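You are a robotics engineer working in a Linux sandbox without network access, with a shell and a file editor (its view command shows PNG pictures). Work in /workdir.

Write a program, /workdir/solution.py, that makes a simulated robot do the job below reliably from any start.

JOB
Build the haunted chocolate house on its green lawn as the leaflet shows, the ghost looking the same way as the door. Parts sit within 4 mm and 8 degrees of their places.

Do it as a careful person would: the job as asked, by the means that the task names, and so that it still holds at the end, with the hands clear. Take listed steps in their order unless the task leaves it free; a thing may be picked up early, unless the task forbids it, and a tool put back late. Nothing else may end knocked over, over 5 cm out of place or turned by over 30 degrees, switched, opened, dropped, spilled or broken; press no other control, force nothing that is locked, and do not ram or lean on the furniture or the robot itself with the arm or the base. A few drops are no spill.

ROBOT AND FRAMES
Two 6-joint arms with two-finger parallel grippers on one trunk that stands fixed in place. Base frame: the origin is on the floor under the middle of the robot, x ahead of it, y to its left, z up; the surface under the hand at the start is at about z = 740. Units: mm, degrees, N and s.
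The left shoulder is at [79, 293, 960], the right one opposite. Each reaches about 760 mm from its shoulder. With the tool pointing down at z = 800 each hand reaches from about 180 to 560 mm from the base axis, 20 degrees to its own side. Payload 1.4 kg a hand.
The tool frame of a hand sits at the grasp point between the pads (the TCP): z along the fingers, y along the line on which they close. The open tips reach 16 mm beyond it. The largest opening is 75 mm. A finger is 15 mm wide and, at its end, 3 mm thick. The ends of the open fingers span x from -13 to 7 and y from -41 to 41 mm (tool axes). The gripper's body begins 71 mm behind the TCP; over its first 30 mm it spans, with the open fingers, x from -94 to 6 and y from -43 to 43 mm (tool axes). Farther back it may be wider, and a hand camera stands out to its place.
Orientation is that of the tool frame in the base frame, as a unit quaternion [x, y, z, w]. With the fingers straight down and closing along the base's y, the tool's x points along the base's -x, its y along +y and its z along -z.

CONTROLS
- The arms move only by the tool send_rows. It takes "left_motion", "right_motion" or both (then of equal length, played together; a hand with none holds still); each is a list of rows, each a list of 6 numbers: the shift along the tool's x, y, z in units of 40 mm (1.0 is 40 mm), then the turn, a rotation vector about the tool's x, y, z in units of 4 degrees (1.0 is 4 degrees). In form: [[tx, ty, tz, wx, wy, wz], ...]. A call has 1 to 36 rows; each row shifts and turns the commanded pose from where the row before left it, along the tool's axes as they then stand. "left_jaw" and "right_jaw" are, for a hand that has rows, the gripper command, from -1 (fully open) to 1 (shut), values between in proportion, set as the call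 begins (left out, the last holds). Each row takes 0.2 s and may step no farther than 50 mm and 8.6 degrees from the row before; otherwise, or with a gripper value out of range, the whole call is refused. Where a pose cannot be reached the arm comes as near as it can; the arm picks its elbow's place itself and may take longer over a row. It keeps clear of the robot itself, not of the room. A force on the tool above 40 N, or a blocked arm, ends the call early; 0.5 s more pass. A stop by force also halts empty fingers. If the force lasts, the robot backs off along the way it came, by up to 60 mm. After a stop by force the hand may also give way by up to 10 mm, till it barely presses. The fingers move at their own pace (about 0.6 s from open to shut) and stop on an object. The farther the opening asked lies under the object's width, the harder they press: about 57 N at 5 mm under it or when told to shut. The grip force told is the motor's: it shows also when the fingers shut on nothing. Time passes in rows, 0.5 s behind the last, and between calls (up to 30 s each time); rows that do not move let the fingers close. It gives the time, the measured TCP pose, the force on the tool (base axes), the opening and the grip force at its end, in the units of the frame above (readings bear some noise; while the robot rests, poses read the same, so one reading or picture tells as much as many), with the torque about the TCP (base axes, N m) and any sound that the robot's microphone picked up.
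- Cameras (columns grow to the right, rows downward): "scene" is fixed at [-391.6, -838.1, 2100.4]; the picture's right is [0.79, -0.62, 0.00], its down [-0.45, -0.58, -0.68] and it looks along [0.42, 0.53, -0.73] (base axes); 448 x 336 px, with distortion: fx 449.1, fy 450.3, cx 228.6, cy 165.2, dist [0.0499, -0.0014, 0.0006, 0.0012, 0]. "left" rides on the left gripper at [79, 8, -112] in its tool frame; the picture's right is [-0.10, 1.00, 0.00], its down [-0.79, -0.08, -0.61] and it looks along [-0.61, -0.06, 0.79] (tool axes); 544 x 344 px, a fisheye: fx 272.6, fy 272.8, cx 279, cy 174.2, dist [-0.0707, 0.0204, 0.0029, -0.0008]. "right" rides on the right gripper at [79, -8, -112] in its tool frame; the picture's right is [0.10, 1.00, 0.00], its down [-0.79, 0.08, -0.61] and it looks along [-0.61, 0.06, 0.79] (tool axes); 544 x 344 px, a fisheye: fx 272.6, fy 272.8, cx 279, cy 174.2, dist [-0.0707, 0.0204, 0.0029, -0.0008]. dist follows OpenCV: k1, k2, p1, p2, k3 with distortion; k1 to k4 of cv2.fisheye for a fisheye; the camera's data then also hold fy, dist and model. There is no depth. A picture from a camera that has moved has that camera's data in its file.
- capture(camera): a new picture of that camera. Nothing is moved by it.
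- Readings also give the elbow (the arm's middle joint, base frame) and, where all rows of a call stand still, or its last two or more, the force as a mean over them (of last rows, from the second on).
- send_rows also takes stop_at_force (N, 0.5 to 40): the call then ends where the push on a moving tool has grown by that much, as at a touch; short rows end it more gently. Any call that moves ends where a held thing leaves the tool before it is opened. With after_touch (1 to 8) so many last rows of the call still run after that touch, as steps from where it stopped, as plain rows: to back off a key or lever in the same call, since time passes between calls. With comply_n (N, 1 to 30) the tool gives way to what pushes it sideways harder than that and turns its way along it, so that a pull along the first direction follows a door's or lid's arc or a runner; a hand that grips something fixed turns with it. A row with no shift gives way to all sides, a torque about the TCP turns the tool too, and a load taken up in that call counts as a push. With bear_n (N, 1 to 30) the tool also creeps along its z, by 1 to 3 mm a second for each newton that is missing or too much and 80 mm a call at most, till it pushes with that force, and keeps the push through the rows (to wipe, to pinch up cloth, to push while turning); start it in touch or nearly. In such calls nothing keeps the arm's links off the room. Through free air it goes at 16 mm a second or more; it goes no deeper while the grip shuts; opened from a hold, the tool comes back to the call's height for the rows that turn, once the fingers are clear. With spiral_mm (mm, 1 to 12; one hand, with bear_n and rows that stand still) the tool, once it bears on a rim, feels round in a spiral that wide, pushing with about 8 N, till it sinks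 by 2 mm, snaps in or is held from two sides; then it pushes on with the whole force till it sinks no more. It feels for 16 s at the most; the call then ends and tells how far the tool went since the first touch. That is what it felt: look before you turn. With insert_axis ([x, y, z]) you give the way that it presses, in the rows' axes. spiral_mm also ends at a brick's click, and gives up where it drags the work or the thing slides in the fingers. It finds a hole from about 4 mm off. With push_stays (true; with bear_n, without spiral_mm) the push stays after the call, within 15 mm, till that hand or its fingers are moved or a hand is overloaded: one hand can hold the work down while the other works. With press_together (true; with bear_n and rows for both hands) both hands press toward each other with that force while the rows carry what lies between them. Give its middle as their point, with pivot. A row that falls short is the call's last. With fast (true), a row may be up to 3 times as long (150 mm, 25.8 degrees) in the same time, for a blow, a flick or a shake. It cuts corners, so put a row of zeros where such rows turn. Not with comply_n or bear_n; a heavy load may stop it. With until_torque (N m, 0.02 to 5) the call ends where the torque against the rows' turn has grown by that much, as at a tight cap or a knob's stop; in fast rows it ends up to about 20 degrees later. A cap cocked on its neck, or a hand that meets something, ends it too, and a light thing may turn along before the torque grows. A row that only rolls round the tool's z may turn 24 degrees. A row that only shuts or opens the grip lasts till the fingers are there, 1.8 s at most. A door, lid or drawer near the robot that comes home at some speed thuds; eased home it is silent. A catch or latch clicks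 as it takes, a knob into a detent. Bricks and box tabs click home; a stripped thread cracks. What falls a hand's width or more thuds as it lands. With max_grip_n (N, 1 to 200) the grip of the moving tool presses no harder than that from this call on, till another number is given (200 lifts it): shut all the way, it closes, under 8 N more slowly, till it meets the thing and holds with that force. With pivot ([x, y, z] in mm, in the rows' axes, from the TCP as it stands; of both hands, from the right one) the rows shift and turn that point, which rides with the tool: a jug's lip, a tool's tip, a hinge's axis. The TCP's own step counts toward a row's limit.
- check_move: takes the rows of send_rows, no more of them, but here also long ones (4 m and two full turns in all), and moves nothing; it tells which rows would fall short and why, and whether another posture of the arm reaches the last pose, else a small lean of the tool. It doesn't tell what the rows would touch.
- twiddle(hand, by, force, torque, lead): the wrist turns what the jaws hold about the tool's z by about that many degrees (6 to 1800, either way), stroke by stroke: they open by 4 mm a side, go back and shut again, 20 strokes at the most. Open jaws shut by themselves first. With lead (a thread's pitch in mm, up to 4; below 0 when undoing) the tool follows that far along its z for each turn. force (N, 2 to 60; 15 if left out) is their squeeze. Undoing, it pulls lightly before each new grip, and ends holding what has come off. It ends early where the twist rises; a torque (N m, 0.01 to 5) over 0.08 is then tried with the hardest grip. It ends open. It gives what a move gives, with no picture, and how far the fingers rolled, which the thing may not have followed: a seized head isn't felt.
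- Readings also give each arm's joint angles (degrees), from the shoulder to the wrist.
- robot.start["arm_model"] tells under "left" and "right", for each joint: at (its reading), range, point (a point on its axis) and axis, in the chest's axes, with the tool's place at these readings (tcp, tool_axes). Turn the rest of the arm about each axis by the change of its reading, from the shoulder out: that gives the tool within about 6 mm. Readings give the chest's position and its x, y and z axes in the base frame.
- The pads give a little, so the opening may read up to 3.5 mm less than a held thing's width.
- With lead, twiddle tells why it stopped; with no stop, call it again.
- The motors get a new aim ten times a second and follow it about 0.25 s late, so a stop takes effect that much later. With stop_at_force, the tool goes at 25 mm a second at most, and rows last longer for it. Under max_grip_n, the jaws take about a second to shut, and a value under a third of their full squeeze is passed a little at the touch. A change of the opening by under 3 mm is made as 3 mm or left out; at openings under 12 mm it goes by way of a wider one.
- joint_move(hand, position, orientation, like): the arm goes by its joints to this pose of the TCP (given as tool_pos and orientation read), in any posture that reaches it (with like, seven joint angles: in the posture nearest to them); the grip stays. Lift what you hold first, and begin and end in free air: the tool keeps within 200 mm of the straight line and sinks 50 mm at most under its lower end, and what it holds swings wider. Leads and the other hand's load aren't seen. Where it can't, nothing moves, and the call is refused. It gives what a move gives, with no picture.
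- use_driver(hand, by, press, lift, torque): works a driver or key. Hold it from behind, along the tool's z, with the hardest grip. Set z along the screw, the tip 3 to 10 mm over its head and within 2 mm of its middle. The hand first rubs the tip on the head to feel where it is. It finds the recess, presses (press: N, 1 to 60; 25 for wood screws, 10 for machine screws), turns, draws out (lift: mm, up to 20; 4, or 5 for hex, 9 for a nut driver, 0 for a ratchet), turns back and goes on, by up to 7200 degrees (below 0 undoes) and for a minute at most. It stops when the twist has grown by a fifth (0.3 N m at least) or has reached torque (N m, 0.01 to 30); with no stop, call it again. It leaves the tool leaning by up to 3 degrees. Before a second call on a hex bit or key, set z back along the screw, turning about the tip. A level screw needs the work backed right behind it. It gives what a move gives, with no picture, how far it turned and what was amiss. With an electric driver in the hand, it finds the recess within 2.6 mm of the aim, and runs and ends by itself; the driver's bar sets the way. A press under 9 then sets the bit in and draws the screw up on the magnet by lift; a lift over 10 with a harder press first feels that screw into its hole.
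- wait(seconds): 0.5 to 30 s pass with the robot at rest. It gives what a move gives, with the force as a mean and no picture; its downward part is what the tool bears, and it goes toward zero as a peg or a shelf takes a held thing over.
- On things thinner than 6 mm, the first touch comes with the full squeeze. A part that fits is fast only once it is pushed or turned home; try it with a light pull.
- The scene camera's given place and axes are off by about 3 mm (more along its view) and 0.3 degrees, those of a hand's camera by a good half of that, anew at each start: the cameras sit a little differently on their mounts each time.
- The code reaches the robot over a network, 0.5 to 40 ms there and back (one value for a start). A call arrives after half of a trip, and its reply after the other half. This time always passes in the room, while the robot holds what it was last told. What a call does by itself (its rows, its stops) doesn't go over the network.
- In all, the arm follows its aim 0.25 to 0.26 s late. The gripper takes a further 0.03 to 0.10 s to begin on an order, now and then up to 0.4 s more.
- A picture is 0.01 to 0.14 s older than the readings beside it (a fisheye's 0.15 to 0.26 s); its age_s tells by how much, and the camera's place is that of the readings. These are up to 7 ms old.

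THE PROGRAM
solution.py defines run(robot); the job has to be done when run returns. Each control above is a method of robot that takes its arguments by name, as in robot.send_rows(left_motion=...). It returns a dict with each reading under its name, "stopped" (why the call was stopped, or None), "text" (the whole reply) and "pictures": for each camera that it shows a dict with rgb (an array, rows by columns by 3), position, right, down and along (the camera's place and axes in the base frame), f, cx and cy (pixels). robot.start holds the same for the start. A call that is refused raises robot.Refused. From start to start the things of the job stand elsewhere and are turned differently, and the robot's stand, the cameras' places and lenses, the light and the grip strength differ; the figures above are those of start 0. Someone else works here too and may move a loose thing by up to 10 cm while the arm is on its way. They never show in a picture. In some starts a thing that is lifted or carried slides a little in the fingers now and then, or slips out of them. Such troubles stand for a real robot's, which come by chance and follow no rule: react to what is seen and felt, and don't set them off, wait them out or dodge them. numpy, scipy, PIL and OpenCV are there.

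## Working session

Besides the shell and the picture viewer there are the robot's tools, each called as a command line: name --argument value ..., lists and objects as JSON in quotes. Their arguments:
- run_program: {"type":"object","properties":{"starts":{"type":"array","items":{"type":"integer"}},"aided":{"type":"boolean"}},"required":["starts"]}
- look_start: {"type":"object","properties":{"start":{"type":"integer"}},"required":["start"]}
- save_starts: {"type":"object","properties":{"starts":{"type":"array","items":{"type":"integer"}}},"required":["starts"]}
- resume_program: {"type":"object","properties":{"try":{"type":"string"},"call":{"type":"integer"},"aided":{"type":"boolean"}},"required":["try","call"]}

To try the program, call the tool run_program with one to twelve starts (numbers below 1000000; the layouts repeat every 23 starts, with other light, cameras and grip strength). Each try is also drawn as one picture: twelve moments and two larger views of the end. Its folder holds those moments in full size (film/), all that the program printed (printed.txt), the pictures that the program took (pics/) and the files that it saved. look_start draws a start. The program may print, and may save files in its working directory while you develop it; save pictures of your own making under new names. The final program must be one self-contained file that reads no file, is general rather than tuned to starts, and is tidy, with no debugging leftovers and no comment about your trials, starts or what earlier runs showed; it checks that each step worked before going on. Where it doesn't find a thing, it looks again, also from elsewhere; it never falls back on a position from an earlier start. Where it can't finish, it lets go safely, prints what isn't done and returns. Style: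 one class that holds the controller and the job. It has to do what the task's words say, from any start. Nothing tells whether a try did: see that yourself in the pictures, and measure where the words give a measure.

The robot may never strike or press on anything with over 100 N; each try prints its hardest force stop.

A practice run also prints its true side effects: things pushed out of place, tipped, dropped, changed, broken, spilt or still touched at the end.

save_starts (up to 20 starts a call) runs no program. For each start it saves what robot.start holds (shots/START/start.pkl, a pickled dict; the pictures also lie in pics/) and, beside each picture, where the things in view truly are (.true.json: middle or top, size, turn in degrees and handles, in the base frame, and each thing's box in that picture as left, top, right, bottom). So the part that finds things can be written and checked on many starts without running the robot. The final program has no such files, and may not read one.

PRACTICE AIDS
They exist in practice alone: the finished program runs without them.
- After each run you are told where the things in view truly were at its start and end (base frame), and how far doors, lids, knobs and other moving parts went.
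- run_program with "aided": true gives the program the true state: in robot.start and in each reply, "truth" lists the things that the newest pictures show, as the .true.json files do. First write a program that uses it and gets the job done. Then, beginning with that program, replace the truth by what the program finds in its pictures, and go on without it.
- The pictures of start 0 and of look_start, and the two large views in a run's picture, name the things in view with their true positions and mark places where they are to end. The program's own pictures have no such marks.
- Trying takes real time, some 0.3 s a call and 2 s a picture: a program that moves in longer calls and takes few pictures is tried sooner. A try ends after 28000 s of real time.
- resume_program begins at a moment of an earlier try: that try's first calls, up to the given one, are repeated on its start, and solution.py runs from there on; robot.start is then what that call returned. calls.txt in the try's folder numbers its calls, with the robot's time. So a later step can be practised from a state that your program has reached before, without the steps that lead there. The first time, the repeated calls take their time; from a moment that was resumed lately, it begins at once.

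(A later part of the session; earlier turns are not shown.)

```bash
cd /workdir && sed -n 1,290p src/p3.py
```

```text
    def look(self, arm, trusting=False):
        """Takes a picture at rest and follows every thing that it should show.

        A trusting look refines what another has just made sure of.
        """
        if not self.resting:
            self.take_readings(self.robot.wait(seconds=0.5))
            self.resting = True
        view = self.make_view(arm, self.robot.capture(camera=arm.hand)['pictures'][arm.hand])
        for thing in self.things:
            if thing is not self.leaflet and self.known(thing) and (thing.parent is None or self.in_hand(thing)):
                self.try_fit(view, thing, 0.45) if trusting else self.track(view, thing)
        return view

    def holder(self):
        return next((arm for arm in self.arms.values() if arm.held), None)

    def upright(self, thing):
        return self.place(thing)[2, 2] > 0.98

    def in_hand(self, thing):
        return any(thing is arm.held for arm in self.arms.values())

    def track(self, view, thing):
        """Fits a thing where it was, by colours or by edges alone, or where it has slid if that is clearly better.

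        How a thing sits between the fingers is left open only to a good view from the other hand.
        """
        if self.in_hand(thing) and thing is not view.arm.held and len(self.outline(view, [thing]).owner) >= 20:
            self.loosen(thing, self.slack(thing) * thing.doubt)
            thing.doubt = 0.03
        before, family, support, enough = self.remember(), self.family(thing), None, 0.0
        for by_colour, slid, sunk in ((True, False, 0), (False, False, 0), (True, True, 0), (True, True, 12), (True, True, 24)):
            if sunk and (support >= 0.6 or not self.in_hand(thing)):
                break
            self.restore(before)
            if slid:
                enough = max(0.8 if sunk or thing is view.arm.held else 0.6, support + 0.12)
                thing.pose = thing.pose @ shift(*-sunk * self.place(thing)[2, :3])
                self.loosen(thing, self.slack(thing))
                self.loosen(view.arm.tool, spread(*JOLT) * (thing is self.lawn and bool(self.holder())))
            share = self.fit(view, family, by_colour)
            if share >= enough:
                support, enough, best = share, share + 0.05, self.remember()
                seen = [(member.support, member.shown) for member in family]
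            if support >= 0.85 or not any(shown for _, shown in seen):
                break
        self.restore(best if support >= 0.45 else before)
        for member, values in zip(family, seen):
            member.support, member.shown = values
        if thing is self.lawn and thing.shown > 60:
            thing.missed = thing.support < 0.45
        elif support >= 0.45 or thing is not self.lawn and sum(member.shown for member in family) > 25:
            thing.missed = support < 0.45
        for member in family:
            if member.kind == 'ghost' and member.support >= 0.45 and support >= 0.45:
                self.read_face(view, member)

    def slack(self, thing):
        """How a thing may have slid or leaned: on the table, between the fingers or in its place."""
        if thing.parent is None:
            axes = np.kron(np.eye(2), thing.pose[:3, :3].T)
            sizes = (0, 0, 0, 4 * (thing.kind not in ROUND)) if self.upright(thing) else (1.5, 3, 3, 4)
            return axes @ spread(6, 6, *sizes) @ axes.T
        if self.in_hand(thing):
            axes, pinched = adjoint(np.linalg.inv(thing.pose)), self.holder().grasp.pinch
            return axes @ spread(1.5, 0.3, 1.5, 0.3 + 2 * pinched, 4, 0.3 + 2 * pinched) @ axes.T + spread(0, 0, 4, 0, 0, 0)
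        return spread(2, 5, 2, 2, 3, 2) if thing.kind == 'roof' else spread(1, 1, 3, 3, 3, 0.3)

    # ------------------------------------------------------------ planning

    def joints_for(self, arm, tools):
        """The joint readings at which the tool truly has these poses."""
        nominal = np.linalg.inv(arm.base.pose) @ tools @ np.linalg.inv(arm.flange.pose @ arm.tool.pose)
        return arm_joints(arm.hand, nominal) - arm.offsets

    def tool_at(self, arm, joints):
        return arm.base.pose @ arm_frames(arm.hand, joints + arm.offsets)[-1] @ arm.flange.pose @ arm.tool.pose

    def obstacles(self, *without):
        """All that stands about, as models with their poses."""
        left_out = {member.number for thing in (*without, *(arm.held for arm in self.arms.values())) if thing
                    for member in self.family(thing)}
        found = [(LEAFLET_SPACE if thing is self.leaflet else thing.shape, self.place(thing))
                 for thing in self.things if self.known(thing) and thing.number not in left_out]
        if self.leaflet.pose is None:
            found.append((UNSEEN_LEAFLET, np.eye(4)))
        if self.lawn.pose is None or self.block.pose is None:
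            found.append((UNSEEN_SPACE, shift(z=50 * (self.lawn.pose is None and len(self.family(self.lawn)) > 3))))
        return found + [(ROBOT_TRUNK, np.eye(4)), (BACK_CORNERS, shift(self.edge))]

    def table_room(self, thing, poses, shares=(1,)):
        """The room about a thing's foot at these poses on the table, to what else stands there and to its edge."""
        (near, far), (right, left) = WORK_AREA
        grid = np.stack(np.meshgrid(np.arange(near, far, 4.0), np.arange(right, left, 4.0), TABLE + np.array([3, 16])), -1)
        room = distances(self.obstacles(thing) + [(DROP, shift(self.edge - 9))], grid).min(-1)
        points = apply(poses, np.vstack([rim(thing.shape) * share for share in shares]))
        return sample(np.pad(room, 1, constant_values=-FAR), (points[..., :2] - (near, right)) / 4 + 1).min(-1)

    def bulk(self, thing, pose):
        """A thing at a pose as obstacles to the fingers; they may reach into a tray's holes."""
        return [(member.shape, pose @ between(self.place(thing), self.place(member)))
                for member in self.family(thing) if member.kind not in TRAYS]

    @staticmethod
    def load(arm):
        """Points on what a hand holds, in the tool frame."""
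        return apply(arm.held.pose, SKINS[arm.held.kind]) if arm.held else NO_LOAD

    def clearance(self, arm, joints, gap, obstacles, load=NO_LOAD):
        """The room left about the arm and its load in each of these postures."""
        frames = arm.base.pose @ np.array(arm_frames(arm.hand, joints + arm.offsets))
        elbow, bend, wrist = frames[2:5, :, :3, 3]
        links = np.stack([(elbow + bend) / 2, (elbow + 3 * bend) / 4, bend, wrist, wrist + 40 * frames[4, :, :3, 0]], 1)
        room = np.minimum(distances(obstacles, links), links[..., 2] - TABLE).min(1) - 42
        return np.minimum(room, hand_room(self.tool_at(arm, joints), gap, obstacles, load))

    def way_out(self, arm, tool, gap, obstacles, load=NO_LOAD, upright=False):
        """The best straight way from a pose into free air, as its cost and its shift; None if there is none."""
        up, back = np.array([0, 0, 1.0]), -tool[:3, 2]
        aside = np.vstack([0.2 * AROUND[::3], 0.6 * AROUND])
        headings = unit(np.vstack([up, back, up + back, up + aside] if not upright else [up]))
        poses = np.tile(tool, (len(headings), len(WAY_STEPS), 1, 1))
        poses[..., :3, 3] += headings[:, None] * WAY_STEPS[:, None]
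        joints = self.joints_for(arm, poses)
        margins = np.minimum.accumulate(joint_room(joints), axis=1)
        reached = margins > 1
        if not reached.any():
            return None
        clear = np.full(reached.shape, -FAR)
        clear[reached] = self.clearance(arm, joints[reached], gap, obstacles, load)
        ways = []
        for heading, room, margin, postures in zip(headings, clear, margins, joints):
            safe = np.minimum.accumulate(room) > min(room[0], 3) - 0.4
            for k in np.flatnonzero(safe & (room >= FREE_AIR) & (WAY_STEPS >= 35)):
                cost = (6 / (room[1:k + 1].clip(0, 12) + 1)).sum() / 5 + 1 - heading[2] + abs(WAY_STEPS[k] - 65) / 150
                ways.append((cost + 5 / margin[k] - 5 / margin[0], heading * WAY_STEPS[k], postures[k]))
        for cost, way, posture in sorted(ways, key=lambda way: way[0])[:25]:
            if self.in_free_air(arm, posture, gap, obstacles, load):
                return cost, way
        return None

    def in_free_air(self, arm, posture, gap, obstacles, load):
        """Whether the shoulder can lift the hand clear of everything from here."""
        lifted = posture - np.outer([0, 2, 4, 7, 10, 14, 19], [0, 1, 0, 0, 0, 0])
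        return self.clearance(arm, lifted, gap, obstacles, load).min() >= FREE_AIR - 2

    def opening(self, arm, thing, pose, grasp):
        """The opening that leaves the fingers most room about a thing at this pose, and that room."""
        joints, others = self.joints_for(arm, pose @ grasp.pose)[None], self.obstacles(thing)
        own = self.bulk(thing, pose)
        gaps = np.unique(np.minimum(grasp.width + np.minimum([24, 16, 10, 6], grasp.spare), OPEN))
        rooms = [min(self.clearance(arm, joints, gap, others)[0] - 1.5, self.clearance(arm, joints, gap, own)[0] + 0.5,
                     (gap - grasp.width) / 2) + gap / 100 for gap in gaps]
        if self.clearance(arm, joints, grasp.width, others)[0] < 2.5:
            return gaps[-1], 0.0
        return gaps[np.argmax(rooms)], max(rooms)

    def dip_room(self, arm, thing, pose, grasp):
        """For either end of a part's foot, the room left to the hand and its joints while that end dips into the hole."""
        ends, lean = foot_ends(thing.kind, grasp.pose)
        dips = np.array([shift(z=z) @ pose @ ends @ shift(x) @ turn(Y, lean) for x, z in ((-2, 13), (2, 6))])
        tools = (dips @ np.linalg.inv(ends) @ grasp.pose).reshape(4, 4, 4)
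        joints, others = self.joints_for(arm, tools), self.obstacles(thing)
        room = np.minimum(hand_room(tools, grasp.width, [entry for entry in others if entry[0] is not self.lawn.shape]),
                          self.clearance(arm, joints, grasp.width, others) + 5)
        return np.minimum(room, 2 * joint_room(joints) + 3).reshape(2, 2).min(0)

    def berth(self, arm, thing, pose, grasp, placing):
        """How a hand comes to a thing at this pose and leaves, empty and loaded; None if it can't."""
        tool = pose @ grasp.pose
        joint_margin = joint_room(self.joints_for(arm, tool))
        if not joint_margin > 2:
            return None
        gap, room = self.opening(arm, thing, pose, grasp)
        if room < 1.5:
            return None
        inserting = placing and thing.kind in FOOT and pose[2, 3] > TABLE + 3
        dipping = self.dip_room(arm, thing, pose, grasp).max() if inserting else FAR
        if dipping < 2.5:
            return None
        others, dragged = self.obstacles(thing), thing.kind in TRAYS
        empty = self.way_out(arm, tool, gap, others + self.bulk(thing, pose), upright=dragged)
        loaded = empty if dragged else empty and self.way_out(arm, shift(z=RISE) @ tool, grasp.width, others,
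                                                              apply(np.linalg.inv(grasp.pose), SKINS[thing.kind]))
        if not loaded:
            return None
        sight = np.linspace((tool @ arm.mount)[:3, 3], tool[:3, 3] - [0, 0, 0 if dragged else 15], 40)[:-4]
        hidden = distances(others, sight).min() < 0
        eaves = hand_room(tool, gap, [entry for entry in others if entry[0] is MODELS['roof']], floor=False)
        crowding = 20 / np.clip(min(eaves, dipping), 2, 14)
        return Record(gap=gap, empty=empty[1], loaded=loaded[1],
                      cost=3 / room + 8 / joint_margin + empty[0] + loaded[0] + 2 * hidden + crowding)

    def plan(self, thing, path, goals, margin=3.0):
        """The best hand and grasp to take a thing along a path and on to one of the goals; None if there is none."""
        grasps, poses, options = thing.grasps, self.grasp_poses(thing), []
        for arm in self.arms.values():
            tools = np.array([*path, *goals])[:, None] @ poses
            rooms = np.minimum(*(joint_room(self.joints_for(arm, shift(z=z) @ tools)) for z in (0, 2 * RISE)))
            first, last = rooms[:len(path)].min(0), rooms[len(path):]
            for goal, k in zip(*np.nonzero(np.minimum(first, last) > margin)):
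                cost = grasps[k].cost + grasps[k].failures + 0.3 * arm.parked + 12 * thing.halts / first[k]
                options.append((cost + 8 / first[k] + 8 / last[goal, k], cost, arm.hand, k, goal))
        berths, plans, tried = {}, [], set()
        for _, cost, hand, k, goal in sorted(options):
            arm, ends = self.arms[hand], []
            if len(plans) >= 14 or len(berths) > 400 or plans and len(berths) > 160:
                break
            if (hand, k) in tried:
                continue
            for end, placing in ((goals[goal], True), (path[0], False)):
                key = hand, placing, np.round(end @ poses[k], 1).tobytes()
                if key not in berths:
                    berths[key] = self.berth(arm, thing, end, grasps[k], placing)
                if not berths[key]:
                    break
                ends.append(berths[key])
            else:
                tried.add((hand, k))
                postures = self.joints_for(arm, path @ poses[k])
                if self.clearance(arm, postures, grasps[k].width, self.obstacles(thing))[1:].min(initial=FAR) > 6:
                    cost += ends[0].cost + ends[1].cost
                    plans.append(Record(arm=arm, thing=thing, grasp=grasps[k], gap=ends[1].gap, way=ends[1].empty, cost=cost))
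        return min(plans, key=lambda plan: plan.cost, default=None)

    def pinches(self, thing):
        """The pinches that suit a part as it lies, each drawn back till the fingertips clear what is under it."""
        pose, pinches = self.place(thing), []
        trays = [(tray.shape, tray.pose) for tray in (self.lawn, self.block) if tray.pose is not None]
        level = np.degrees(np.arctan2(-pose[2, 0], pose[2, 1]))
        rolls = turn(Z, level + np.arange(0, 180, 30) if thing.kind in ROUND else [0])
        for (point, line, width), roll in itertools.product(PINCHES[thing.kind], rolls):
            frame = roll @ shift(*point)
            frame[:3, :3] = frame[:3, :3] @ Rotation.align_vectors([line], [(0, 1, 0)])[0].as_matrix()
            tools = pose @ frame @ (turn(Y, np.arange(0, 360, 10))[:, None] @ turn(Z, [0, 180])).reshape(-1, 4, 4)
            tools, edges = tools[tools[:, 2, 2] < -0.5], width > 10 and thing.kind not in ROUND
            backs = (3.3 - hand_room(tools, width + 6, trays)).clip(0) / -tools[:, 2, 2] if len(tools) else ()
            for tool, back in zip(tools, backs):
                tool = tool @ shift(z=-back)
                if back < (21 if edges else 10) and hand_room(tool, width + 3, self.bulk(thing, pose), floor=False) > 0:
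                    cost = (8 if edges else 4) * (1 + tool[2, 2]) + length((point - thing.shape.middle)) / 40
                    pinches.append(Record(point=point, pose=between(pose, tool), width=width, spare=24, cost=cost,
                                          failures=0, pinch=True, sink=4.0 * (back > 11)))
        return pinches

    def meeting(self, giver, thing, hold):
        """The best plan for the other hand to take over a part that is held so; None if there is none."""
        taker, aloft, obstacles = self.arms[OTHER[giver.hand]], shift(z=2 * TABLE), self.obstacles(thing)

        def hand(grasp):
            parts = grown([(LINKS[6], aloft @ grasp.pose), (GRIPPER_BODY, aloft @ grasp.pose)], ARMS_APART - 3)
            return parts + [(gripper(round(grasp.width)), aloft @ grasp.pose)]

        givings = self.joints_for(giver, MEETINGS[:, None] @ WITHDRAWAL[[0, -1]])
        giver_rooms = joint_room(givings).min(1)
        tools, givings, giver_rooms = (values[giver_rooms > 6] for values in (MEETINGS, givings, giver_rooms))
        beneath = distances(obstacles, tools[:, :3, 3] * [1, 1, 0] + [0, 0, TABLE + 10]).clip(0)
        efforts = (tools[:, 2, 3] - TABLE) / 100 - beneath / 40 + length(givings[:, 0] - READY) / 200
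        costs = np.array([grasp.cost + grasp.failures for grasp in thing.grasps])
        if thing.kind not in ROUND:
            costs += np.min([(self.grasp_costs(thing, goal) + 10 / (rooms - 4).clip(0.1)).clip(max=12)
                             for goal in self.goals(thing)
                             for rooms in [joint_room(self.joints_for(taker, goal @ self.grasp_poses(thing)))]], 0)
        load, plans = apply(np.linalg.inv(hold.pose), SKINS[thing.kind]), []
        for index in np.argsort(costs)[:250]:
            grasp = thing.grasps[index]
            gap, ways = min(grasp.width + min(16, grasp.spare), OPEN), aloft @ grasp.pose @ WITHDRAWAL
            apart = hand_room(ways, gap, hand(hold)).min()
            if apart < 3 or hand_room(ways, gap, self.bulk(thing, aloft)).min() < 1:
                continue
            apart = min(apart, 12, hand_room(aloft @ hold.pose @ WITHDRAWAL, hold.width + 12, hand(grasp)).min())
            takings = self.joints_for(taker, tools[:, None] @ between(hold.pose, grasp.pose) @ WITHDRAWAL[[0, -1]])
            rooms = np.minimum(giver_rooms, joint_room(takings).min(1))
            totals = costs[index] + 12 / max(apart, 1) + efforts + 30 / rooms.clip(0.1)
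            for k in np.argsort(totals)[:8] if apart >= 3 else ():
                links = [grown(self.body(arm, joints[k, 0])[:3], ARMS_APART) for arm, joints in ((giver, givings), (taker, takings))]
                if rooms[k] > 6 and min(self.clearance(giver, givings[k], OPEN, obstacles + links[1], load).min(),
                                        self.clearance(taker, takings[k], OPEN, obstacles + links[0]).min()) > 22:
                    plans.append(Record(arm=taker, thing=thing, grasp=grasp, gap=gap, posture=givings[k, 0], cost=totals[k]))
                    break
            if len(plans) >= 10:
                break
        return min(plans, key=lambda plan: plan.cost, default=None)

    def rescue(self, thing):
        """The best plan to pinch a fallen part: for the other hand to take over, or else to set it down more upright."""
        pose, options, plans = self.place(thing), [], []
        chance = np.random.default_rng(thing.attempts)
```

```bash
cd /workdir && sed -n 291,547p src/p3.py
```

```text
        for arm, pinch in itertools.product(self.arms.values(), self.pinches(thing)):
            room = joint_room(self.joints_for(arm, np.array([shift(z=z) for z in (0, 2 * RISE)]) @ pose @ pinch.pose)).min()
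            if room > 3:
                options.append((pinch.cost + 8 / room + 0.5 * chance.random(), arm, pinch))
        for cost, arm, pinch in sorted(options, key=lambda option: option[0])[:120]:
            start = sum(plan.arm is arm and plan.met for plan in plans) < 3 and self.berth(arm, thing, pose, pinch, False)
            if start:
                meeting = len(plans) < 40 and self.meeting(arm, thing, pinch)
                cost += start.cost + (meeting.cost if meeting else 25 + 10 * pinch.pose[2, 2])
                plans.append(Record(arm=arm, thing=thing, grasp=pinch, gap=start.gap, way=start.empty, cost=cost, met=bool(meeting)))
        return min(plans, key=lambda plan: plan.cost, default=None)

    def pusher(self, part, push, height):
        """The best plan to give a part this push with the shut fingertips at this height; None if there is none."""
        pose, others = self.place(part), self.obstacles(part)
        own, tools = self.bulk(part, pose), np.tile(PUSHERS, (20, 1, 1, 1))
        tools[..., :3, 3] += apply(pose, part.shape.middle) * [1, 1, 0] - unit(push) * np.arange(12, 92, 4)[:, None, None]
        tools[..., 2, 3] += height - apply(tools[0], HAND[:, :3])[..., 2].min(-1)
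        starts = tools[(hand_room(tools, 0, own, floor=False) > 3).argmax(0), np.arange(len(PUSHERS))]
        paths = np.array([shift(*share * push) for share in np.linspace(0, 1, 6)])[:, None] @ starts
        rooms, options = hand_room(paths, 0, others).min(0), []
        for arm in self.arms.values():
            margins = joint_room(self.joints_for(arm, paths)).min(0)
            options += [(8 / margins[k] + 3 / rooms[k] + 2 * starts[k, 2, 2], arm.hand, k)
                        for k in np.flatnonzero((margins > 2) & (rooms > 2))]
        for _, hand, k in sorted(options)[:10]:
            arm = self.arms[hand]
            way = self.way_out(arm, paths[0, k], 0, others + own)
            if way and self.clearance(arm, self.joints_for(arm, paths[:, k]), 0, others).min() > 2:
                if self.way_out(arm, paths[-1, k], 0, others + self.bulk(part, shift(*push) @ pose)):
                    return Record(arm=arm, thing=part, start=starts[k], push=push, way=way[1])
        return None

    def freeing(self, part):
        """The best plan to push a fallen part to where it lies more freely and within reach; None if there is none."""
        points = apply(self.place(part), SKINS[part.kind])
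        rooms = distances(self.obstacles(part) + [(DROP, shift(self.edge))], points + PUSHES[:, :, None]).min(-1)
        gains = rooms.clip(max=30) - length((points.mean(0) + PUSHES - (400, 0, 0)) * (1, 0.5, 0)).clip(150) / 5
        gains += np.random.default_rng(part.attempts).uniform(0, 4, (len(PUSHES), 1)) - length(PUSHES) / 30
        passable = np.minimum.accumulate(rooms, 1) > min(rooms[0, 0], 2) - 2.5
        gains[~passable | (length(PUSHES) < 20)] = -np.inf
        heights = [TABLE + z for z in (3, 9, 19, 21) if points[:, 2].min() + 2 < TABLE + z < points[:, 2].max() - 3]
        plans = (self.pusher(part, PUSHES[k, gains[k].argmax()], height)
                 for k in np.argsort(-gains.max(1)) if gains[k].max() > -np.inf for height in heights)
        return next(filter(None, plans), None)

    @staticmethod
    def grasp_poses(thing):
        return np.array([grasp.pose for grasp in thing.grasps])

    def strain(self, thing, poses, costs=0.0, obstacles=()):
        """A rough cost of holding a thing at these poses, by pose, arm and grasp; grasps that come to the same are one."""
        grasps = self.grasp_poses(thing)
        useful = np.isfinite(costs + np.zeros(len(grasps)))
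        strain = np.full((len(poses), 2, len(grasps)), HOPELESS)
        tools = np.array(poses)[:, None] @ grasps[useful]
        free = (distances(obstacles, apply(tools, HAND_BACK[:, :3])) - HAND_BACK[:, 3]).min(-1) > 12 if obstacles else 1
        for k, arm in enumerate(self.arms.values()):
            strain[:, k, useful] = 14 / (free * joint_room(self.joints_for(arm, tools)) - 5).clip(14 / HOPELESS)
        headings = 1 if thing.kind in ('door gable', 'ghost') else len(GRASPS[thing.kind][0][1])
        return (strain + costs).reshape(len(poses), -1, headings, len(LEANS)).min(2).reshape(len(poses), -1)

    def grasp_costs(self, thing, pose):
        """What each grasp costs, with the room that it leaves to the hand among the parts on the lawn."""
        built = self.bulk(self.lawn, self.lawn.pose) + [(self.lawn.shape, self.lawn.pose)]
        rooms = [hand_room(pose @ grasp.pose, grasp.width + 8, built) if grasp.cost < 5 else 0 for grasp in thing.grasps]
        return np.array([grasp.cost + 8 / (min(room, 12) - 2) if room > 3 else np.inf
                         for grasp, room in zip(thing.grasps, rooms)])

    def effort(self, lawns, blocks):
        """How hard the steps left would be for each pose of the lawn, and each of the block while the gables are taken."""
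        memory, total = self.remember(), np.zeros((len(lawns), len(blocks)))
        for thing in self.parts_left():
            seat = self.seats(thing)[0]
            goal, racked = self.place(thing.base) @ seat, thing.parent is self.block
            placing = self.strain(thing, lawns @ between(self.lawn.pose, goal), self.grasp_costs(thing, goal),
                                  self.obstacles(thing, self.lawn) if thing.kind == 'tombstone' else ())
            if self.known(thing):
                taking = self.strain(thing, blocks @ thing.pose if racked and 'gable' in thing.kind else [self.place(thing)])
                placing = placing[:, None] + taking.clip(max=HOPELESS if racked else HANDING_ON)
                total += placing.min(-1).clip(max=HOPELESS)
            thing.parent, thing.pose = thing.base, seat
        self.restore(memory)
        return total

    def drag_path(self, tray, cost_at, staying=-DRAG_COST):
        """The poses along which to drag a tray to where the given cost and the way cost least; one pose if it stays."""
        poses = turn(Z, MOVES[..., 2]) @ shift(*-tray.pose[:3, 3]) @ tray.pose
        poses[..., :3, 3] = tray.pose[:3, 3] + MOVES * [1, 1, 0]
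        here = tuple(np.argwhere(~MOVES.any(-1))[0])
        room = self.table_room(tray, poses.reshape(-1, 4, 4)).reshape(poses.shape[:3])
        free = room > min(9, room[here] - 1)
        carried = self.bulk(tray, tray.pose)
        extras = [0 if grasp.cost < 1.7 and hand_room(tray.pose @ grasp.pose, grasp.width + 5, carried) > 4 else np.inf
                  for grasp in tray.grasps]
        free[free] = self.strain(tray, poses[free], extras).min(1) < 8
        free[here] = True
        regions, _ = ndimage.label(free, np.ones((3, 3, 3)))
        ends = (regions == regions[here]) & (SPARSE_MOVES | (tray is self.block))
        costs, crowding = np.full(room.shape, np.inf), 1 / room.clip(3, 30) - 1 / 30
        costs[ends] = cost_at(poses[ends]) + 20 * crowding[ends]
        costs += np.random.default_rng(tray.attempts).uniform(0, min(tray.attempts, DRAG_COST), costs.shape)
        costs[here] += staying
        ahead = costs
        for _ in range(40):
            onward = ndimage.grey_erosion(ahead, structure=-MOVE_COST, mode='constant', cval=np.inf) + 3 * crowding
            ahead = np.where(free, np.minimum(costs, onward), np.inf)
        path, ahead = [here], np.pad(ahead, 1, constant_values=np.inf)
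        while costs[path[-1]] > ahead[tuple(np.add(path[-1], 1))]:
            onward = ahead[tuple(slice(k, k + 3) for k in path[-1])] + np.where(MOVE_COST > 0, MOVE_COST, np.inf)
            path.append(tuple(np.add(path[-1], np.unravel_index(onward.argmin(), onward.shape)) - 1))
        return poses[tuple(np.transpose(path))]

    def other_arm(self, arm):
        """The other arm, with what it holds, as obstacles."""
        other = self.arms[OTHER[arm.hand]]
        held = [(other.held.shape, self.place(other.held))] if other.held else []
        return grown(self.body(other, other.joints) + held, ARMS_APART)

    def route(self, arm, start, goal, more=()):
        """Postures from one in free air to another, over an arch as high as the things between them need.

        Returns the room that it has to spare with them.
        """
        obstacles, load = [*self.obstacles(), *self.other_arm(arm), *more], self.load(arm)
        best, lift = (-np.inf, None), np.eye(6)[1]
        for first, second, steepness in ARCHES:
            corners = [start, *[start - first * lift] * steepness, *[goal - second * lift] * steepness, goal]
            path = BPoly(np.array(corners)[:, None], [0, 1])(np.linspace(0, 1, 41))
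            if joint_room(path[1:-1]).min() >= min(0, *joint_room(path[[0, -1]])):
                room = self.clearance(arm, path, arm.gap, obstacles, load)
                spots = self.tool_at(arm, path)[:, :3, 3]
                needed = np.minimum(*(min(room[end], FREE_AIR) - 3 + 0.12 * length(spots - spots[end]) for end in (0, -1)))
                best = max(best, ((room - needed.clip(max=25)).min(), path), key=lambda entry: entry[0])
                if best[0] >= 0:
                    break
        return best

    # ------------------------------------------------------------ moving

    def play(self, arm, postures, gap=None, pressing=False, **options):
        """Sends one row for each posture, and takes the readings. Returns how far the tool trails, in its own axes."""
        if joint_room(np.array(postures)).min() < min(-7, joint_room(self.posture(arm)) - 1):
            raise RuntimeError('a pose is out of reach')
        poses = [arm.command, *arm_frames(arm.hand, np.array(postures))[-1]]
        rows = [(as_step(between(*pair)) / ROW).tolist() for pair in zip(poses, poses[1:])]
        self.resting = arm.parked = False
        if gap is not None:
            options[arm.hand + '_jaw'] = float(np.clip(1 - 2 * gap / OPEN, -1, 1))
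        for first in range(0, len(rows), 36):
            self.take_readings(self.robot.send_rows(**{arm.hand + '_motion': rows[first:first + 36]}, **options))
            arm.command, tool = poses[min(first + 36, len(rows))], self.read_tool(arm.hand)
            stopped = self.reply['stopped'] or 'out of reach' in self.reply['text']
            if stopped:
                arm.command = tool
            self.check_hold(arm)
            if stopped:
                raise RuntimeError('the arm was stopped')
            lag = as_step(between(arm.command, tool))
            if length(lag[:3]) > (50 if pressing else 16):
                raise RuntimeError('the arm is held back')
        if not pressing:
            arm.command = arm.command @ as_pose(0.3 * lag.clip(-JOLT, JOLT))
        return lag

    def posture(self, arm):
        return arm_joints(arm.hand, arm.command)

    @staticmethod
    def paced(arm, path, speed=1.0):
        """Postures a row apart along a path, gentle at both ends. At speed 1 a row is 40 mm or 8 degrees."""
        poses = arm_frames(arm.hand, path)[-1]
        steps = np.array([as_step(between(*pair)) for pair in zip(poses, poses[1:])])
        sizes = length(steps[:, :3]) / 40, length(steps[:, 3:]) / 8, np.abs(np.diff(path, axis=0)).max(1) / 9
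        run = np.r_[0, np.cumsum(np.max(sizes, 0) + 1e-6)]
        for count in itertools.count(1):
            pace = np.minimum(np.minimum(np.arange(count), np.arange(count)[::-1]) + 1, 3) / 3
            if pace.sum() * speed >= run[-1]:
                return list(np.transpose([np.interp(np.cumsum(pace) / pace.sum() * run[-1], run, column)
                                          for column in path.T]))

    def straight(self, arm, start, end, speed):
        """Postures a row apart on the straight line between two poses of the tool."""
        step = as_step(between(start, end))
        poses = np.array([start @ as_pose(share * step) for share in np.linspace(0, 1, 12)])
        return self.paced(arm, self.joints_for(arm, poses), speed)

    def slide(self, arm, tool, speed=0.5, **options):
        postures = self.straight(arm, self.tool_at(arm, self.posture(arm)), tool, speed)
        return self.play(arm, postures + postures[-1:], **options)

    def lead(self, arm, aim, tolerance, spot=np.eye(4)):
        """Leads a spot on the held thing, or else the tool, by sight to where aim() wants it."""
        frame = arm.held or arm.tool
        for _ in range(5):
            goal = aim()
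            miss = between(goal, self.place(frame) @ spot)[:3, 3]
            if (np.abs(miss) < tolerance).all():
                return
            if length(miss) < 6:
                arm.command = self.read_tool(arm.hand)
            self.slide(arm, goal @ between(self.place(frame) @ spot, self.place(arm.tool)), 0.4)
            self.look_holding(arm) if arm.held else self.look(arm)

    def relax(self, arm):
        """Takes the command back to where the tool is, so that it presses on nothing."""
        lag = self.play(arm, self.paced(arm, np.array([self.posture(arm), arm.joints]), 0.4), pressing=True)
        if length(lag[:3]) > 10:
            arm.command = self.read_tool(arm.hand)

    def leave(self, arm):
        """Takes the hand, with what it holds, into free air."""
        load, start = self.load(arm), self.posture(arm)
        obstacles, tool = self.obstacles(), self.tool_at(arm, start)
        if self.in_free_air(arm, start, arm.gap, obstacles, load):
            return
        raised = shift(z=RISE * (self.clearance(arm, start[None], arm.gap, obstacles, load)[0] < 1)) @ tool
        way = self.way_out(arm, raised, arm.gap, obstacles, load)
        end = shift(*(way[1] if way else unit([0, 0, 1] - tool[:3, 2]) * 30)) @ raised
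        if way or joint_room(self.joints_for(arm, np.array([raised, end]))).min() > 0:
            postures = self.straight(arm, tool, raised, 0.25) + self.straight(arm, raised, end, 0.5)
        else:
            postures = self.paced(arm, np.array([start, start - [0, 6, 0, 0, 0, 0]]), 0.4)
        if self.watcher and self.clearance(arm, np.array(postures), arm.gap, self.other_arm(arm), load).min() < 8:
            self.park(self.watcher)
        self.play(arm, postures)

    def passage(self, arm, joints):
        """The best routes to a posture, by way of a stop if need be, and the room that they have to spare."""
        best = -np.inf, None
        for stops in ((), (READY,), (PARKED,)):
            postures = [self.posture(arm), *stops, joints]
            spares, paths = zip(*(self.route(arm, *ends) for ends in zip(postures, postures[1:])))
            best = max(best, (min(spares) - 3 * len(stops), paths), key=lambda entry: entry[0])
            if best[0] >= -3:
                break
        return best

    def travel(self, arm, joints, gap=None, alone=True):
        """Brings an arm to a posture in free air, as a rule with the other arm out of its way."""
        self.watcher, other = None, self.arms[OTHER[arm.hand]]
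        if alone and not other.parked:
            self.leave(other)
            if self.passage(other, PARKED)[0] < -3:
                self.attempt(self.park, arm)
            self.park(other)
        self.leave(arm)
        spare, paths = self.passage(arm, joints)
        if spare < -9:
            raise RuntimeError('there is no clear way')
        postures = [posture for path in paths for posture in self.paced(arm, path)]
        self.play(arm, postures + postures[-1:], gap)

    def park(self, arm):
        if not arm.parked:
            self.travel(arm, PARKED, alone=False)
            arm.parked = True
```

```bash
cd /workdir && sed -n 1,320p src/p4.py
```

```text
    # ------------------------------------------------------------ looking about

    def viewpoints(self, arm, spot, distance):
        """Postures that show a spot in the open part of an arm's picture, each with its cost, heading and lean."""
        headings, leans = (grid.ravel() for grid in np.meshgrid(np.arange(0, 360, 15.0), np.arange(-30, 46, 7.5)))
        sight = apply(arm.mount, distance * unit(np.array([0, -0.27, 1])))[0]
        joints = self.joints_for(arm, shift(*spot) @ turn(Z, headings) @ turn(Y, -leans) @ DOWN @ shift(*-sight))
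        room = joint_room(joints)
        costs = 10 / room.clip(1) + length(joints - arm.joints) / 200
        return tuple(values[room > 4] for values in (joints, costs, headings, leans))

    def look_at(self, spot, distance, heading=None, lean=0.0):
        """Takes a picture of a spot, if possible looking towards this heading. Returns None if no hand gets there."""
        options = []
        for arm in self.arms.values():
            joints, costs, headings, leans = self.viewpoints(arm, spot, distance)
            costs += np.abs(leans - lean) / 20 + 0.6 * arm.parked + 9 * bool(arm.held)
            if heading is not None:
                costs += np.abs((headings - heading + 180) % 360 - 180) / 30
            options += zip(costs, itertools.repeat(arm), joints)
        obstacles = self.obstacles()
        clear = ((arm, joints) for _, arm, joints in sorted(options, key=lambda option: option[0])
                 if self.clearance(arm, joints[None], OPEN, obstacles, self.load(arm))[0] > 26)
        for arm, joints in itertools.islice(clear, 0, 15, 7):
            if self.attempt(self.travel, arm, joints, None if arm.held else OPEN):
                return self.look(arm)
        return None

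    def watch(self, arm, goal, ways):
        """Has the free arm watch from the side while this one brings its thing to a goal and leaves by these ways."""
        watcher, thing = self.arms[OTHER[arm.hand]], arm.held
        tool, spot = goal @ np.linalg.inv(thing.pose), apply(goal, thing.shape.middle)[0]
        there, *leaving = (self.body(arm, self.joints_for(arm, shift(*way) @ tool)) for way in (np.zeros(3), *ways))
        joints, costs, _, leans = map(np.concatenate, zip(*(self.viewpoints(watcher, spot, distance)
                                                            for distance in (220, 280, 350, 440))))
        eyes = (self.tool_at(watcher, joints) @ watcher.mount)[:, :3, 3]
        marks = apply(goal, thing.shape.corners[(thing.shape.corners @ BEARINGS.T).argmax(0)])
        sights = marks + (eyes[:, None] - marks) * np.linspace(0.03, 0.75, 25)[:, None, None, None]
        worth = (distances(self.obstacles() + there, sights) > 0).all(0).mean(1)
        worth *= 0.25 + np.abs(unit(eyes - spot) @ tool[:3, 1])
        costs += np.abs(leans - 25) / 40 - 4 * np.log(worth / length(eyes - spot) + 1e-6)
        working = grown(sum(leaving, there), ARMS_APART)
        obstacles = self.obstacles() + working + self.other_arm(watcher)
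        clear = (posture for posture in joints[np.argsort(costs)]
                 if self.clearance(watcher, posture[None], OPEN, obstacles)[0] > 20)
        for posture in itertools.islice(clear, 5):
            if self.route(watcher, self.posture(watcher), posture, working)[0] >= 0:
                if self.attempt(self.travel, watcher, posture, OPEN, False):
                    self.watcher, thing.doubt = watcher, 1.0
                    return
        self.park(watcher)

    def survey(self):
        """Looks over the whole table, from other sides too while a thing is missing."""
        views = [self.make_view(arm, self.robot.start['pictures'][arm.hand]) for arm in self.arms.values()]
        for view in views:
            self.calibrate(view)
        wanted = [self.lawn, self.block, *(thing for thing in self.things if thing.kind in LOOSE)]
        for swing in (0, 50, -50):
            for x, y, heading in SURVEY:
                views.append(self.look_at((x, y, TABLE), 350, heading + swing, 15 * (x > 500)))
            views = [view for view in views if view]
            for thing in wanted:
                if thing.pose is None:
                    self.seek(thing, views)
            if all(thing.pose is not None for thing in wanted):
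                break
        memory = self.remember()
        self.seek(self.leaflet, views)
        pose = self.leaflet.pose
        self.restore(memory)
        self.leaflet.pose = pose
        self.find_edge(views)

    @staticmethod
    def astray(thing):
        """Whether a thing has fallen, or the fingers keep missing it."""
        return thing.dropped is not None or thing.misses >= 2

    def find(self, thing):
        """Looks for a thing that is not where it was: first near its last place, then all over the table."""
        last = thing.dropped if thing.dropped is not None else self.place(thing)[:2, 3] if self.known(thing) else None
        spots = [] if last is None else [(*last, heading) for heading in (0, 80, -80)]
        standing = thing.kind in TRAYS or thing.kind in LOOSE and not self.astray(thing)
        views, studied, former = [], [], (thing.parent, thing.pose)
        for x, y, heading in spots + [(x, y, heading + swing) for swing in (25, -25) for x, y, heading in SURVEY]:
            view = self.look_at((x, y, TABLE), 400 if thing is self.lawn else 330, heading)
            views = views[-2:] + [view] if view else views
            if view and (self.stays(view, thing) or standing and self.seek(thing, views)
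                         or len(views) == 3 and thing.kind not in TRAYS and self.study(thing, views, studied)):
                thing.dropped, thing.missed, thing.misses = None, False, 0
                return True
        self.reset(thing, *former, spread(1, 1, 0.5, 0.5, 0.5, 1))
        thing.missed, thing.misses = False, 0
        return False

    def stays(self, view, thing):
        """Whether a view shows a part in the slot or hole where it was last known to be."""
        if thing.parent is None or thing.misses >= 2:
            return False
        self.track(view, thing)
        return thing.support >= 0.65 and thing.shown >= 12

    def study(self, part, views, studied):
        """Looks closely at a spot where these views show a part's colours, unless it has been studied already.

        Returns whether the part was found there.
        """
        part.parent = part.pose = None
        score, pose = self.lies_shown(part, [self.clues(view) for view in views])[0]
        self.take_readings(self.reply)
        spot = apply(pose, part.shape.middle)[0]
        if score < 0.12 or any(length(spot - other) < 30 for other in studied):
            return False
        studied.append(spot)
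        close = [self.look_at(spot, 170 + 1.2 * part.shape.radius, heading, 8) for heading in (-110, 0, 110)]
        close = [view for view in close if view]
        if not self.seek_fallen(part, (views + close)[-3:]):
            return False
        if self.upright(part) and part.pose[2, 3] < TABLE + 3:
            self.suppose(part, on_table(part.pose), 1.5)
        return True

    def inspect(self, parts, view=None):
        """Measures how parts stand on the lawn, from other sides too till each has shown well and in its place.

        A part that no picture shows where it should is looked for on the table.
        """
        absences = {part.number: 0 for part in parts}
        for heading in (None, 55, -55, 0):
            if not view:
                spot = np.mean([apply(self.place(part), part.shape.middle)[0] for part in parts], 0)
                view = self.look_at(spot, 300, heading, 20)
            for part in parts if view and not self.lawn.missed else ():
                self.track(view, part)
                if part.shown >= 20:
                    absences[part.number] += 1 if part.support < 0.4 else -9
                    parts = [other for other in parts if other is not part or part.support < 0.55 or not self.seated(part)]
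            if not parts:
                return
            view = None
        for part in parts:
            if absences[part.number] >= 2:
                self.find(part)

    def find_face(self, ghost):
        """Looks at the ghost from several sides till its face has shown well."""
        for swing in (0, 0, 120, -120, 60, -60, 180):
            if ghost.face.max() > 1.5:
                return
            pose = self.place(ghost)
            front = pose @ turn(Z, FACINGS[ghost.face.argmax()] if ghost.face.max() > 0.2 else swing)
            self.look_at(pose[:3, 3] + [0, 0, 35], 190, np.degrees(np.arctan2(front[1, 1], front[0, 1])), 22)
            if ghost.missed:
                raise RuntimeError('the ghost is not where it was')

    # ------------------------------------------------------------ handling

    def root(self, thing):
        return thing if thing.parent is None or self.in_hand(thing) else self.root(thing.parent)

    def nudged(self, thing):
        """Allows for a small shift of whatever a thing stands in."""
        if thing is not None:
            self.loosen(self.root(thing), spread(1, 1, 0, 0, 0, 0.5))

    def take(self, plan):
        """Goes to a thing step by step, making sure that it is still there, and grips it."""
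        arm, thing, grasp, way, giver = plan.arm, plan.thing, plan.grasp, plan.way, self.holder()
        root, planned = self.root(thing), self.place(thing) @ grasp.pose

        def aim(share):
            tool = self.place(thing) @ grasp.pose
            change = as_step(between(planned, tool))
            if root.missed or length(change[:3]) > 16 or length(change[3:]) > 8:
                raise RuntimeError(f'the {root.kind} is not where it was')
            return shift(*(share * way)) @ tool @ shift(z=grasp.sink * (share == 0))

        def failure(words):
            self.loosen(root, self.slack(root))
            for other in thing.grasps:
                other.failures += 0.7 * (other.point == grasp.point) + 0.3 * (other is grasp)
            return RuntimeError(f'the fingers {words} the {thing.kind}')

        thing.misses += 1
        thing.halts += 1
        self.travel(arm, self.joints_for(arm, aim(1)), plan.gap, alone=not giver)
        self.look(arm)
        above = ((apply(self.place(thing), thing.shape.corners) - planned[:3, 3]) @ unit(way)).max() + 23
        tolerance = 1.2 if grasp.sink else 4, (plan.gap - grasp.width) / 8, 4
        self.lead(arm, lambda: aim(np.clip(above / length(way), 0.1, 0.8)), tolerance)
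        lag = self.slide(arm, aim(0), 0.3, pressing=True)
        thing.halts = 0
        if length(lag[:3]) > 5 + grasp.sink:
            raise failure('met')
        self.look(arm)
        if length(between(aim(0), self.place(arm.tool))[:3, 3]) > 6 + grasp.sink / 2:
            raise failure('are not at')
        self.play(arm, [self.posture(arm)], 0.0, pressing=True, max_grip_n=DRAG_GRIP if thing.kind in TRAYS else GRIP)
        self.nudged(None if giver else thing.parent)
        if not -4.5 < arm.gap - grasp.width < 4:
            self.play(arm, [self.posture(arm)], plan.gap, pressing=True)
            raise failure('missed')
        thing.origin, thing.misses = None if giver else (thing.parent, thing.pose), 0
        self.hand_over(thing, arm.tool)
        arm.held, arm.grasp = thing, grasp
        if giver:
            giver.held = None
        loose = np.array([1, 0, 1, grasp.pinch, 1, thing.kind in ROUND or grasp.pinch])
        thing.pose = as_pose(as_step(thing.pose @ grasp.pose) * loose) @ np.linalg.inv(grasp.pose)
        axes = adjoint(np.linalg.inv(thing.pose))
        self.renew(thing, axes * loose @ np.linalg.inv(axes), axes @ spread(0.6, 0.4, 0.6, 0.6, 0.7, 0.6) @ axes.T)

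    def shove(self, plan):
        """Pushes a fallen part along with the shut fingertips."""
        arm, part = plan.arm, plan.thing
        pushed = shift(*plan.push) @ self.place(part)
        self.mind_block()
        self.travel(arm, self.joints_for(arm, shift(*plan.way) @ plan.start), 0.0)
        self.look(arm)
        self.lead(arm, lambda: shift(*0.3 * plan.way) @ plan.start, (2, 2, 1.2))
        part.dropped = apply(pushed, part.shape.middle)[0, :2]
        if length(self.slide(arm, plan.start, 0.3, pressing=True)[:3]) > 6:
            raise RuntimeError(f'the fingers met the {part.kind}')
        self.reset(part, None, pushed, spread(6, 6, 6, 6, 6, 6))
        self.slide(arm, shift(*plan.push) @ plan.start, 0.2, pressing=True)
        self.slide(arm, shift(*-6 * unit(plan.push)) @ self.place(arm.tool), 0.3, pressing=True)
        self.leave(arm)

    def pass_over(self, giver):
        """Offers the held part to the other hand, which takes it by a proper grasp. Returns False if they can't meet."""
        thing = giver.held
        self.leave(giver)
        self.loosen(thing, self.slack(thing))
        self.look(giver)
        plan = self.meeting(giver, thing, self.present_grasp(giver))
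        if not plan:
            return False
        self.travel(giver, plan.posture)
        self.loosen(thing, self.slack(thing))
        self.look(giver)
        plan.way = (self.place(thing) @ plan.grasp.pose)[:3, :3] @ WITHDRAWAL[-1, :3, 3]
        try:
            self.take(plan)
        except RuntimeError:
            plan.grasp.failures += 1
            self.withdraw(plan.arm)
            raise
        self.play(giver, [self.posture(giver)], min(giver.grasp.width + 12, OPEN), pressing=True)
        self.withdraw(giver)
        self.loosen(thing, self.slack(thing) / 4)
        self.look(giver)
        self.park(giver)
        return True

    def withdraw(self, arm):
        """Draws an empty hand straight back if it is near the other one."""
        near = length(self.place(arm.tool)[:3, 3] - self.place(self.arms[OTHER[arm.hand]].tool)[:3, 3])
        if near < 90:
            self.relax(arm)
            self.slide(arm, self.place(arm.tool) @ shift(z=min(near / 2 - 85, -45)), 0.4)

    @staticmethod
    def present_grasp(arm):
        return Record(pose=np.linalg.inv(arm.held.pose), width=arm.grasp.width, spare=arm.grasp.spare)

    def check_hold(self, arm):
        """Makes sure that what a hand holds is still between its fingers. A plate may fall back into its slot."""
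        thing = arm.held
        if thing and arm.gap < arm.grasp.width - min(5.5, 0.7 * arm.grasp.width):
            self.hand_over(thing, None)
            arm.held, thing.missed = None, True
            if thing.kind not in TRAYS:
                thing.dropped = apply(thing.pose, thing.shape.middle)[0, :2]
                racked = thing.origin and thing.origin[0] is self.block
                self.reset(thing, *(thing.origin if racked else (None, None)), spread(0.5, 0.5, 0.5, 2, 1, 0.5))
            raise RuntimeError(f'the {thing.kind} slipped out')

    def look_holding(self, arm):
        """Looks at the held thing and its surroundings, first from the side if the other arm watches."""
        thing = arm.held
        self.loosen(thing, self.slack(thing) / 400)
        watched = bool(self.watcher and self.look(self.watcher)) and thing.shown >= 20 and thing.support > 0.5
        self.look(arm, trusting=watched and not self.lawn.missed)
        self.check_hold(arm)

    def carry(self, arm, base, seats):
        """Brings the held thing over the best of its seats on a base (None: the table). Returns that seat."""
        thing = arm.held
        self.leave(arm)
        grasp = self.present_grasp(arm)
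        berths = [(self.berth(arm, thing, self.place(base) @ seat, grasp, True), seat) for seat in seats]
        berth, seat = min((pair for pair in berths if pair[0]), key=lambda pair: pair[0].cost, default=(None, None))
        if not berth:
            return None
        self.travel(arm, self.joints_for(arm, shift(*berth.loaded) @ shift(z=RISE) @ self.place(base) @ seat @ grasp.pose))
        if base:
            self.watch(arm, self.place(base) @ seat, [berth.empty])
        self.look_holding(arm)
        return seat

    def site(self, base, seat):
        """The pose of a seat in the room, as long as its base shows where it should."""
        if base and self.root(base).missed:
            raise RuntimeError('the lawn is not where it was')
        return self.place(base) @ seat

    def insert(self, arm, base, seat):
        """Dips one end of the tab or peg into its hole, leads it to the hole's side, rights it and lets it down."""
        thing = arm.held
        (choices, lean), depth = foot_ends(thing.kind, np.linalg.inv(thing.pose)), FOOT[thing.kind][1]

        def ends(end, steps):
            """Poses of the foot's low end for steps: along and across the hole, height over its rim, lean."""
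            return np.array([self.site(base, seat) @ end @ shift(along, across, depth + height) @ turn(Y, tilt)
                             for along, across, height, tilt in steps])

        def postures(end, steps):
            return self.joints_for(arm, ends(end, steps) @ np.linalg.inv(thing.pose @ end))
```

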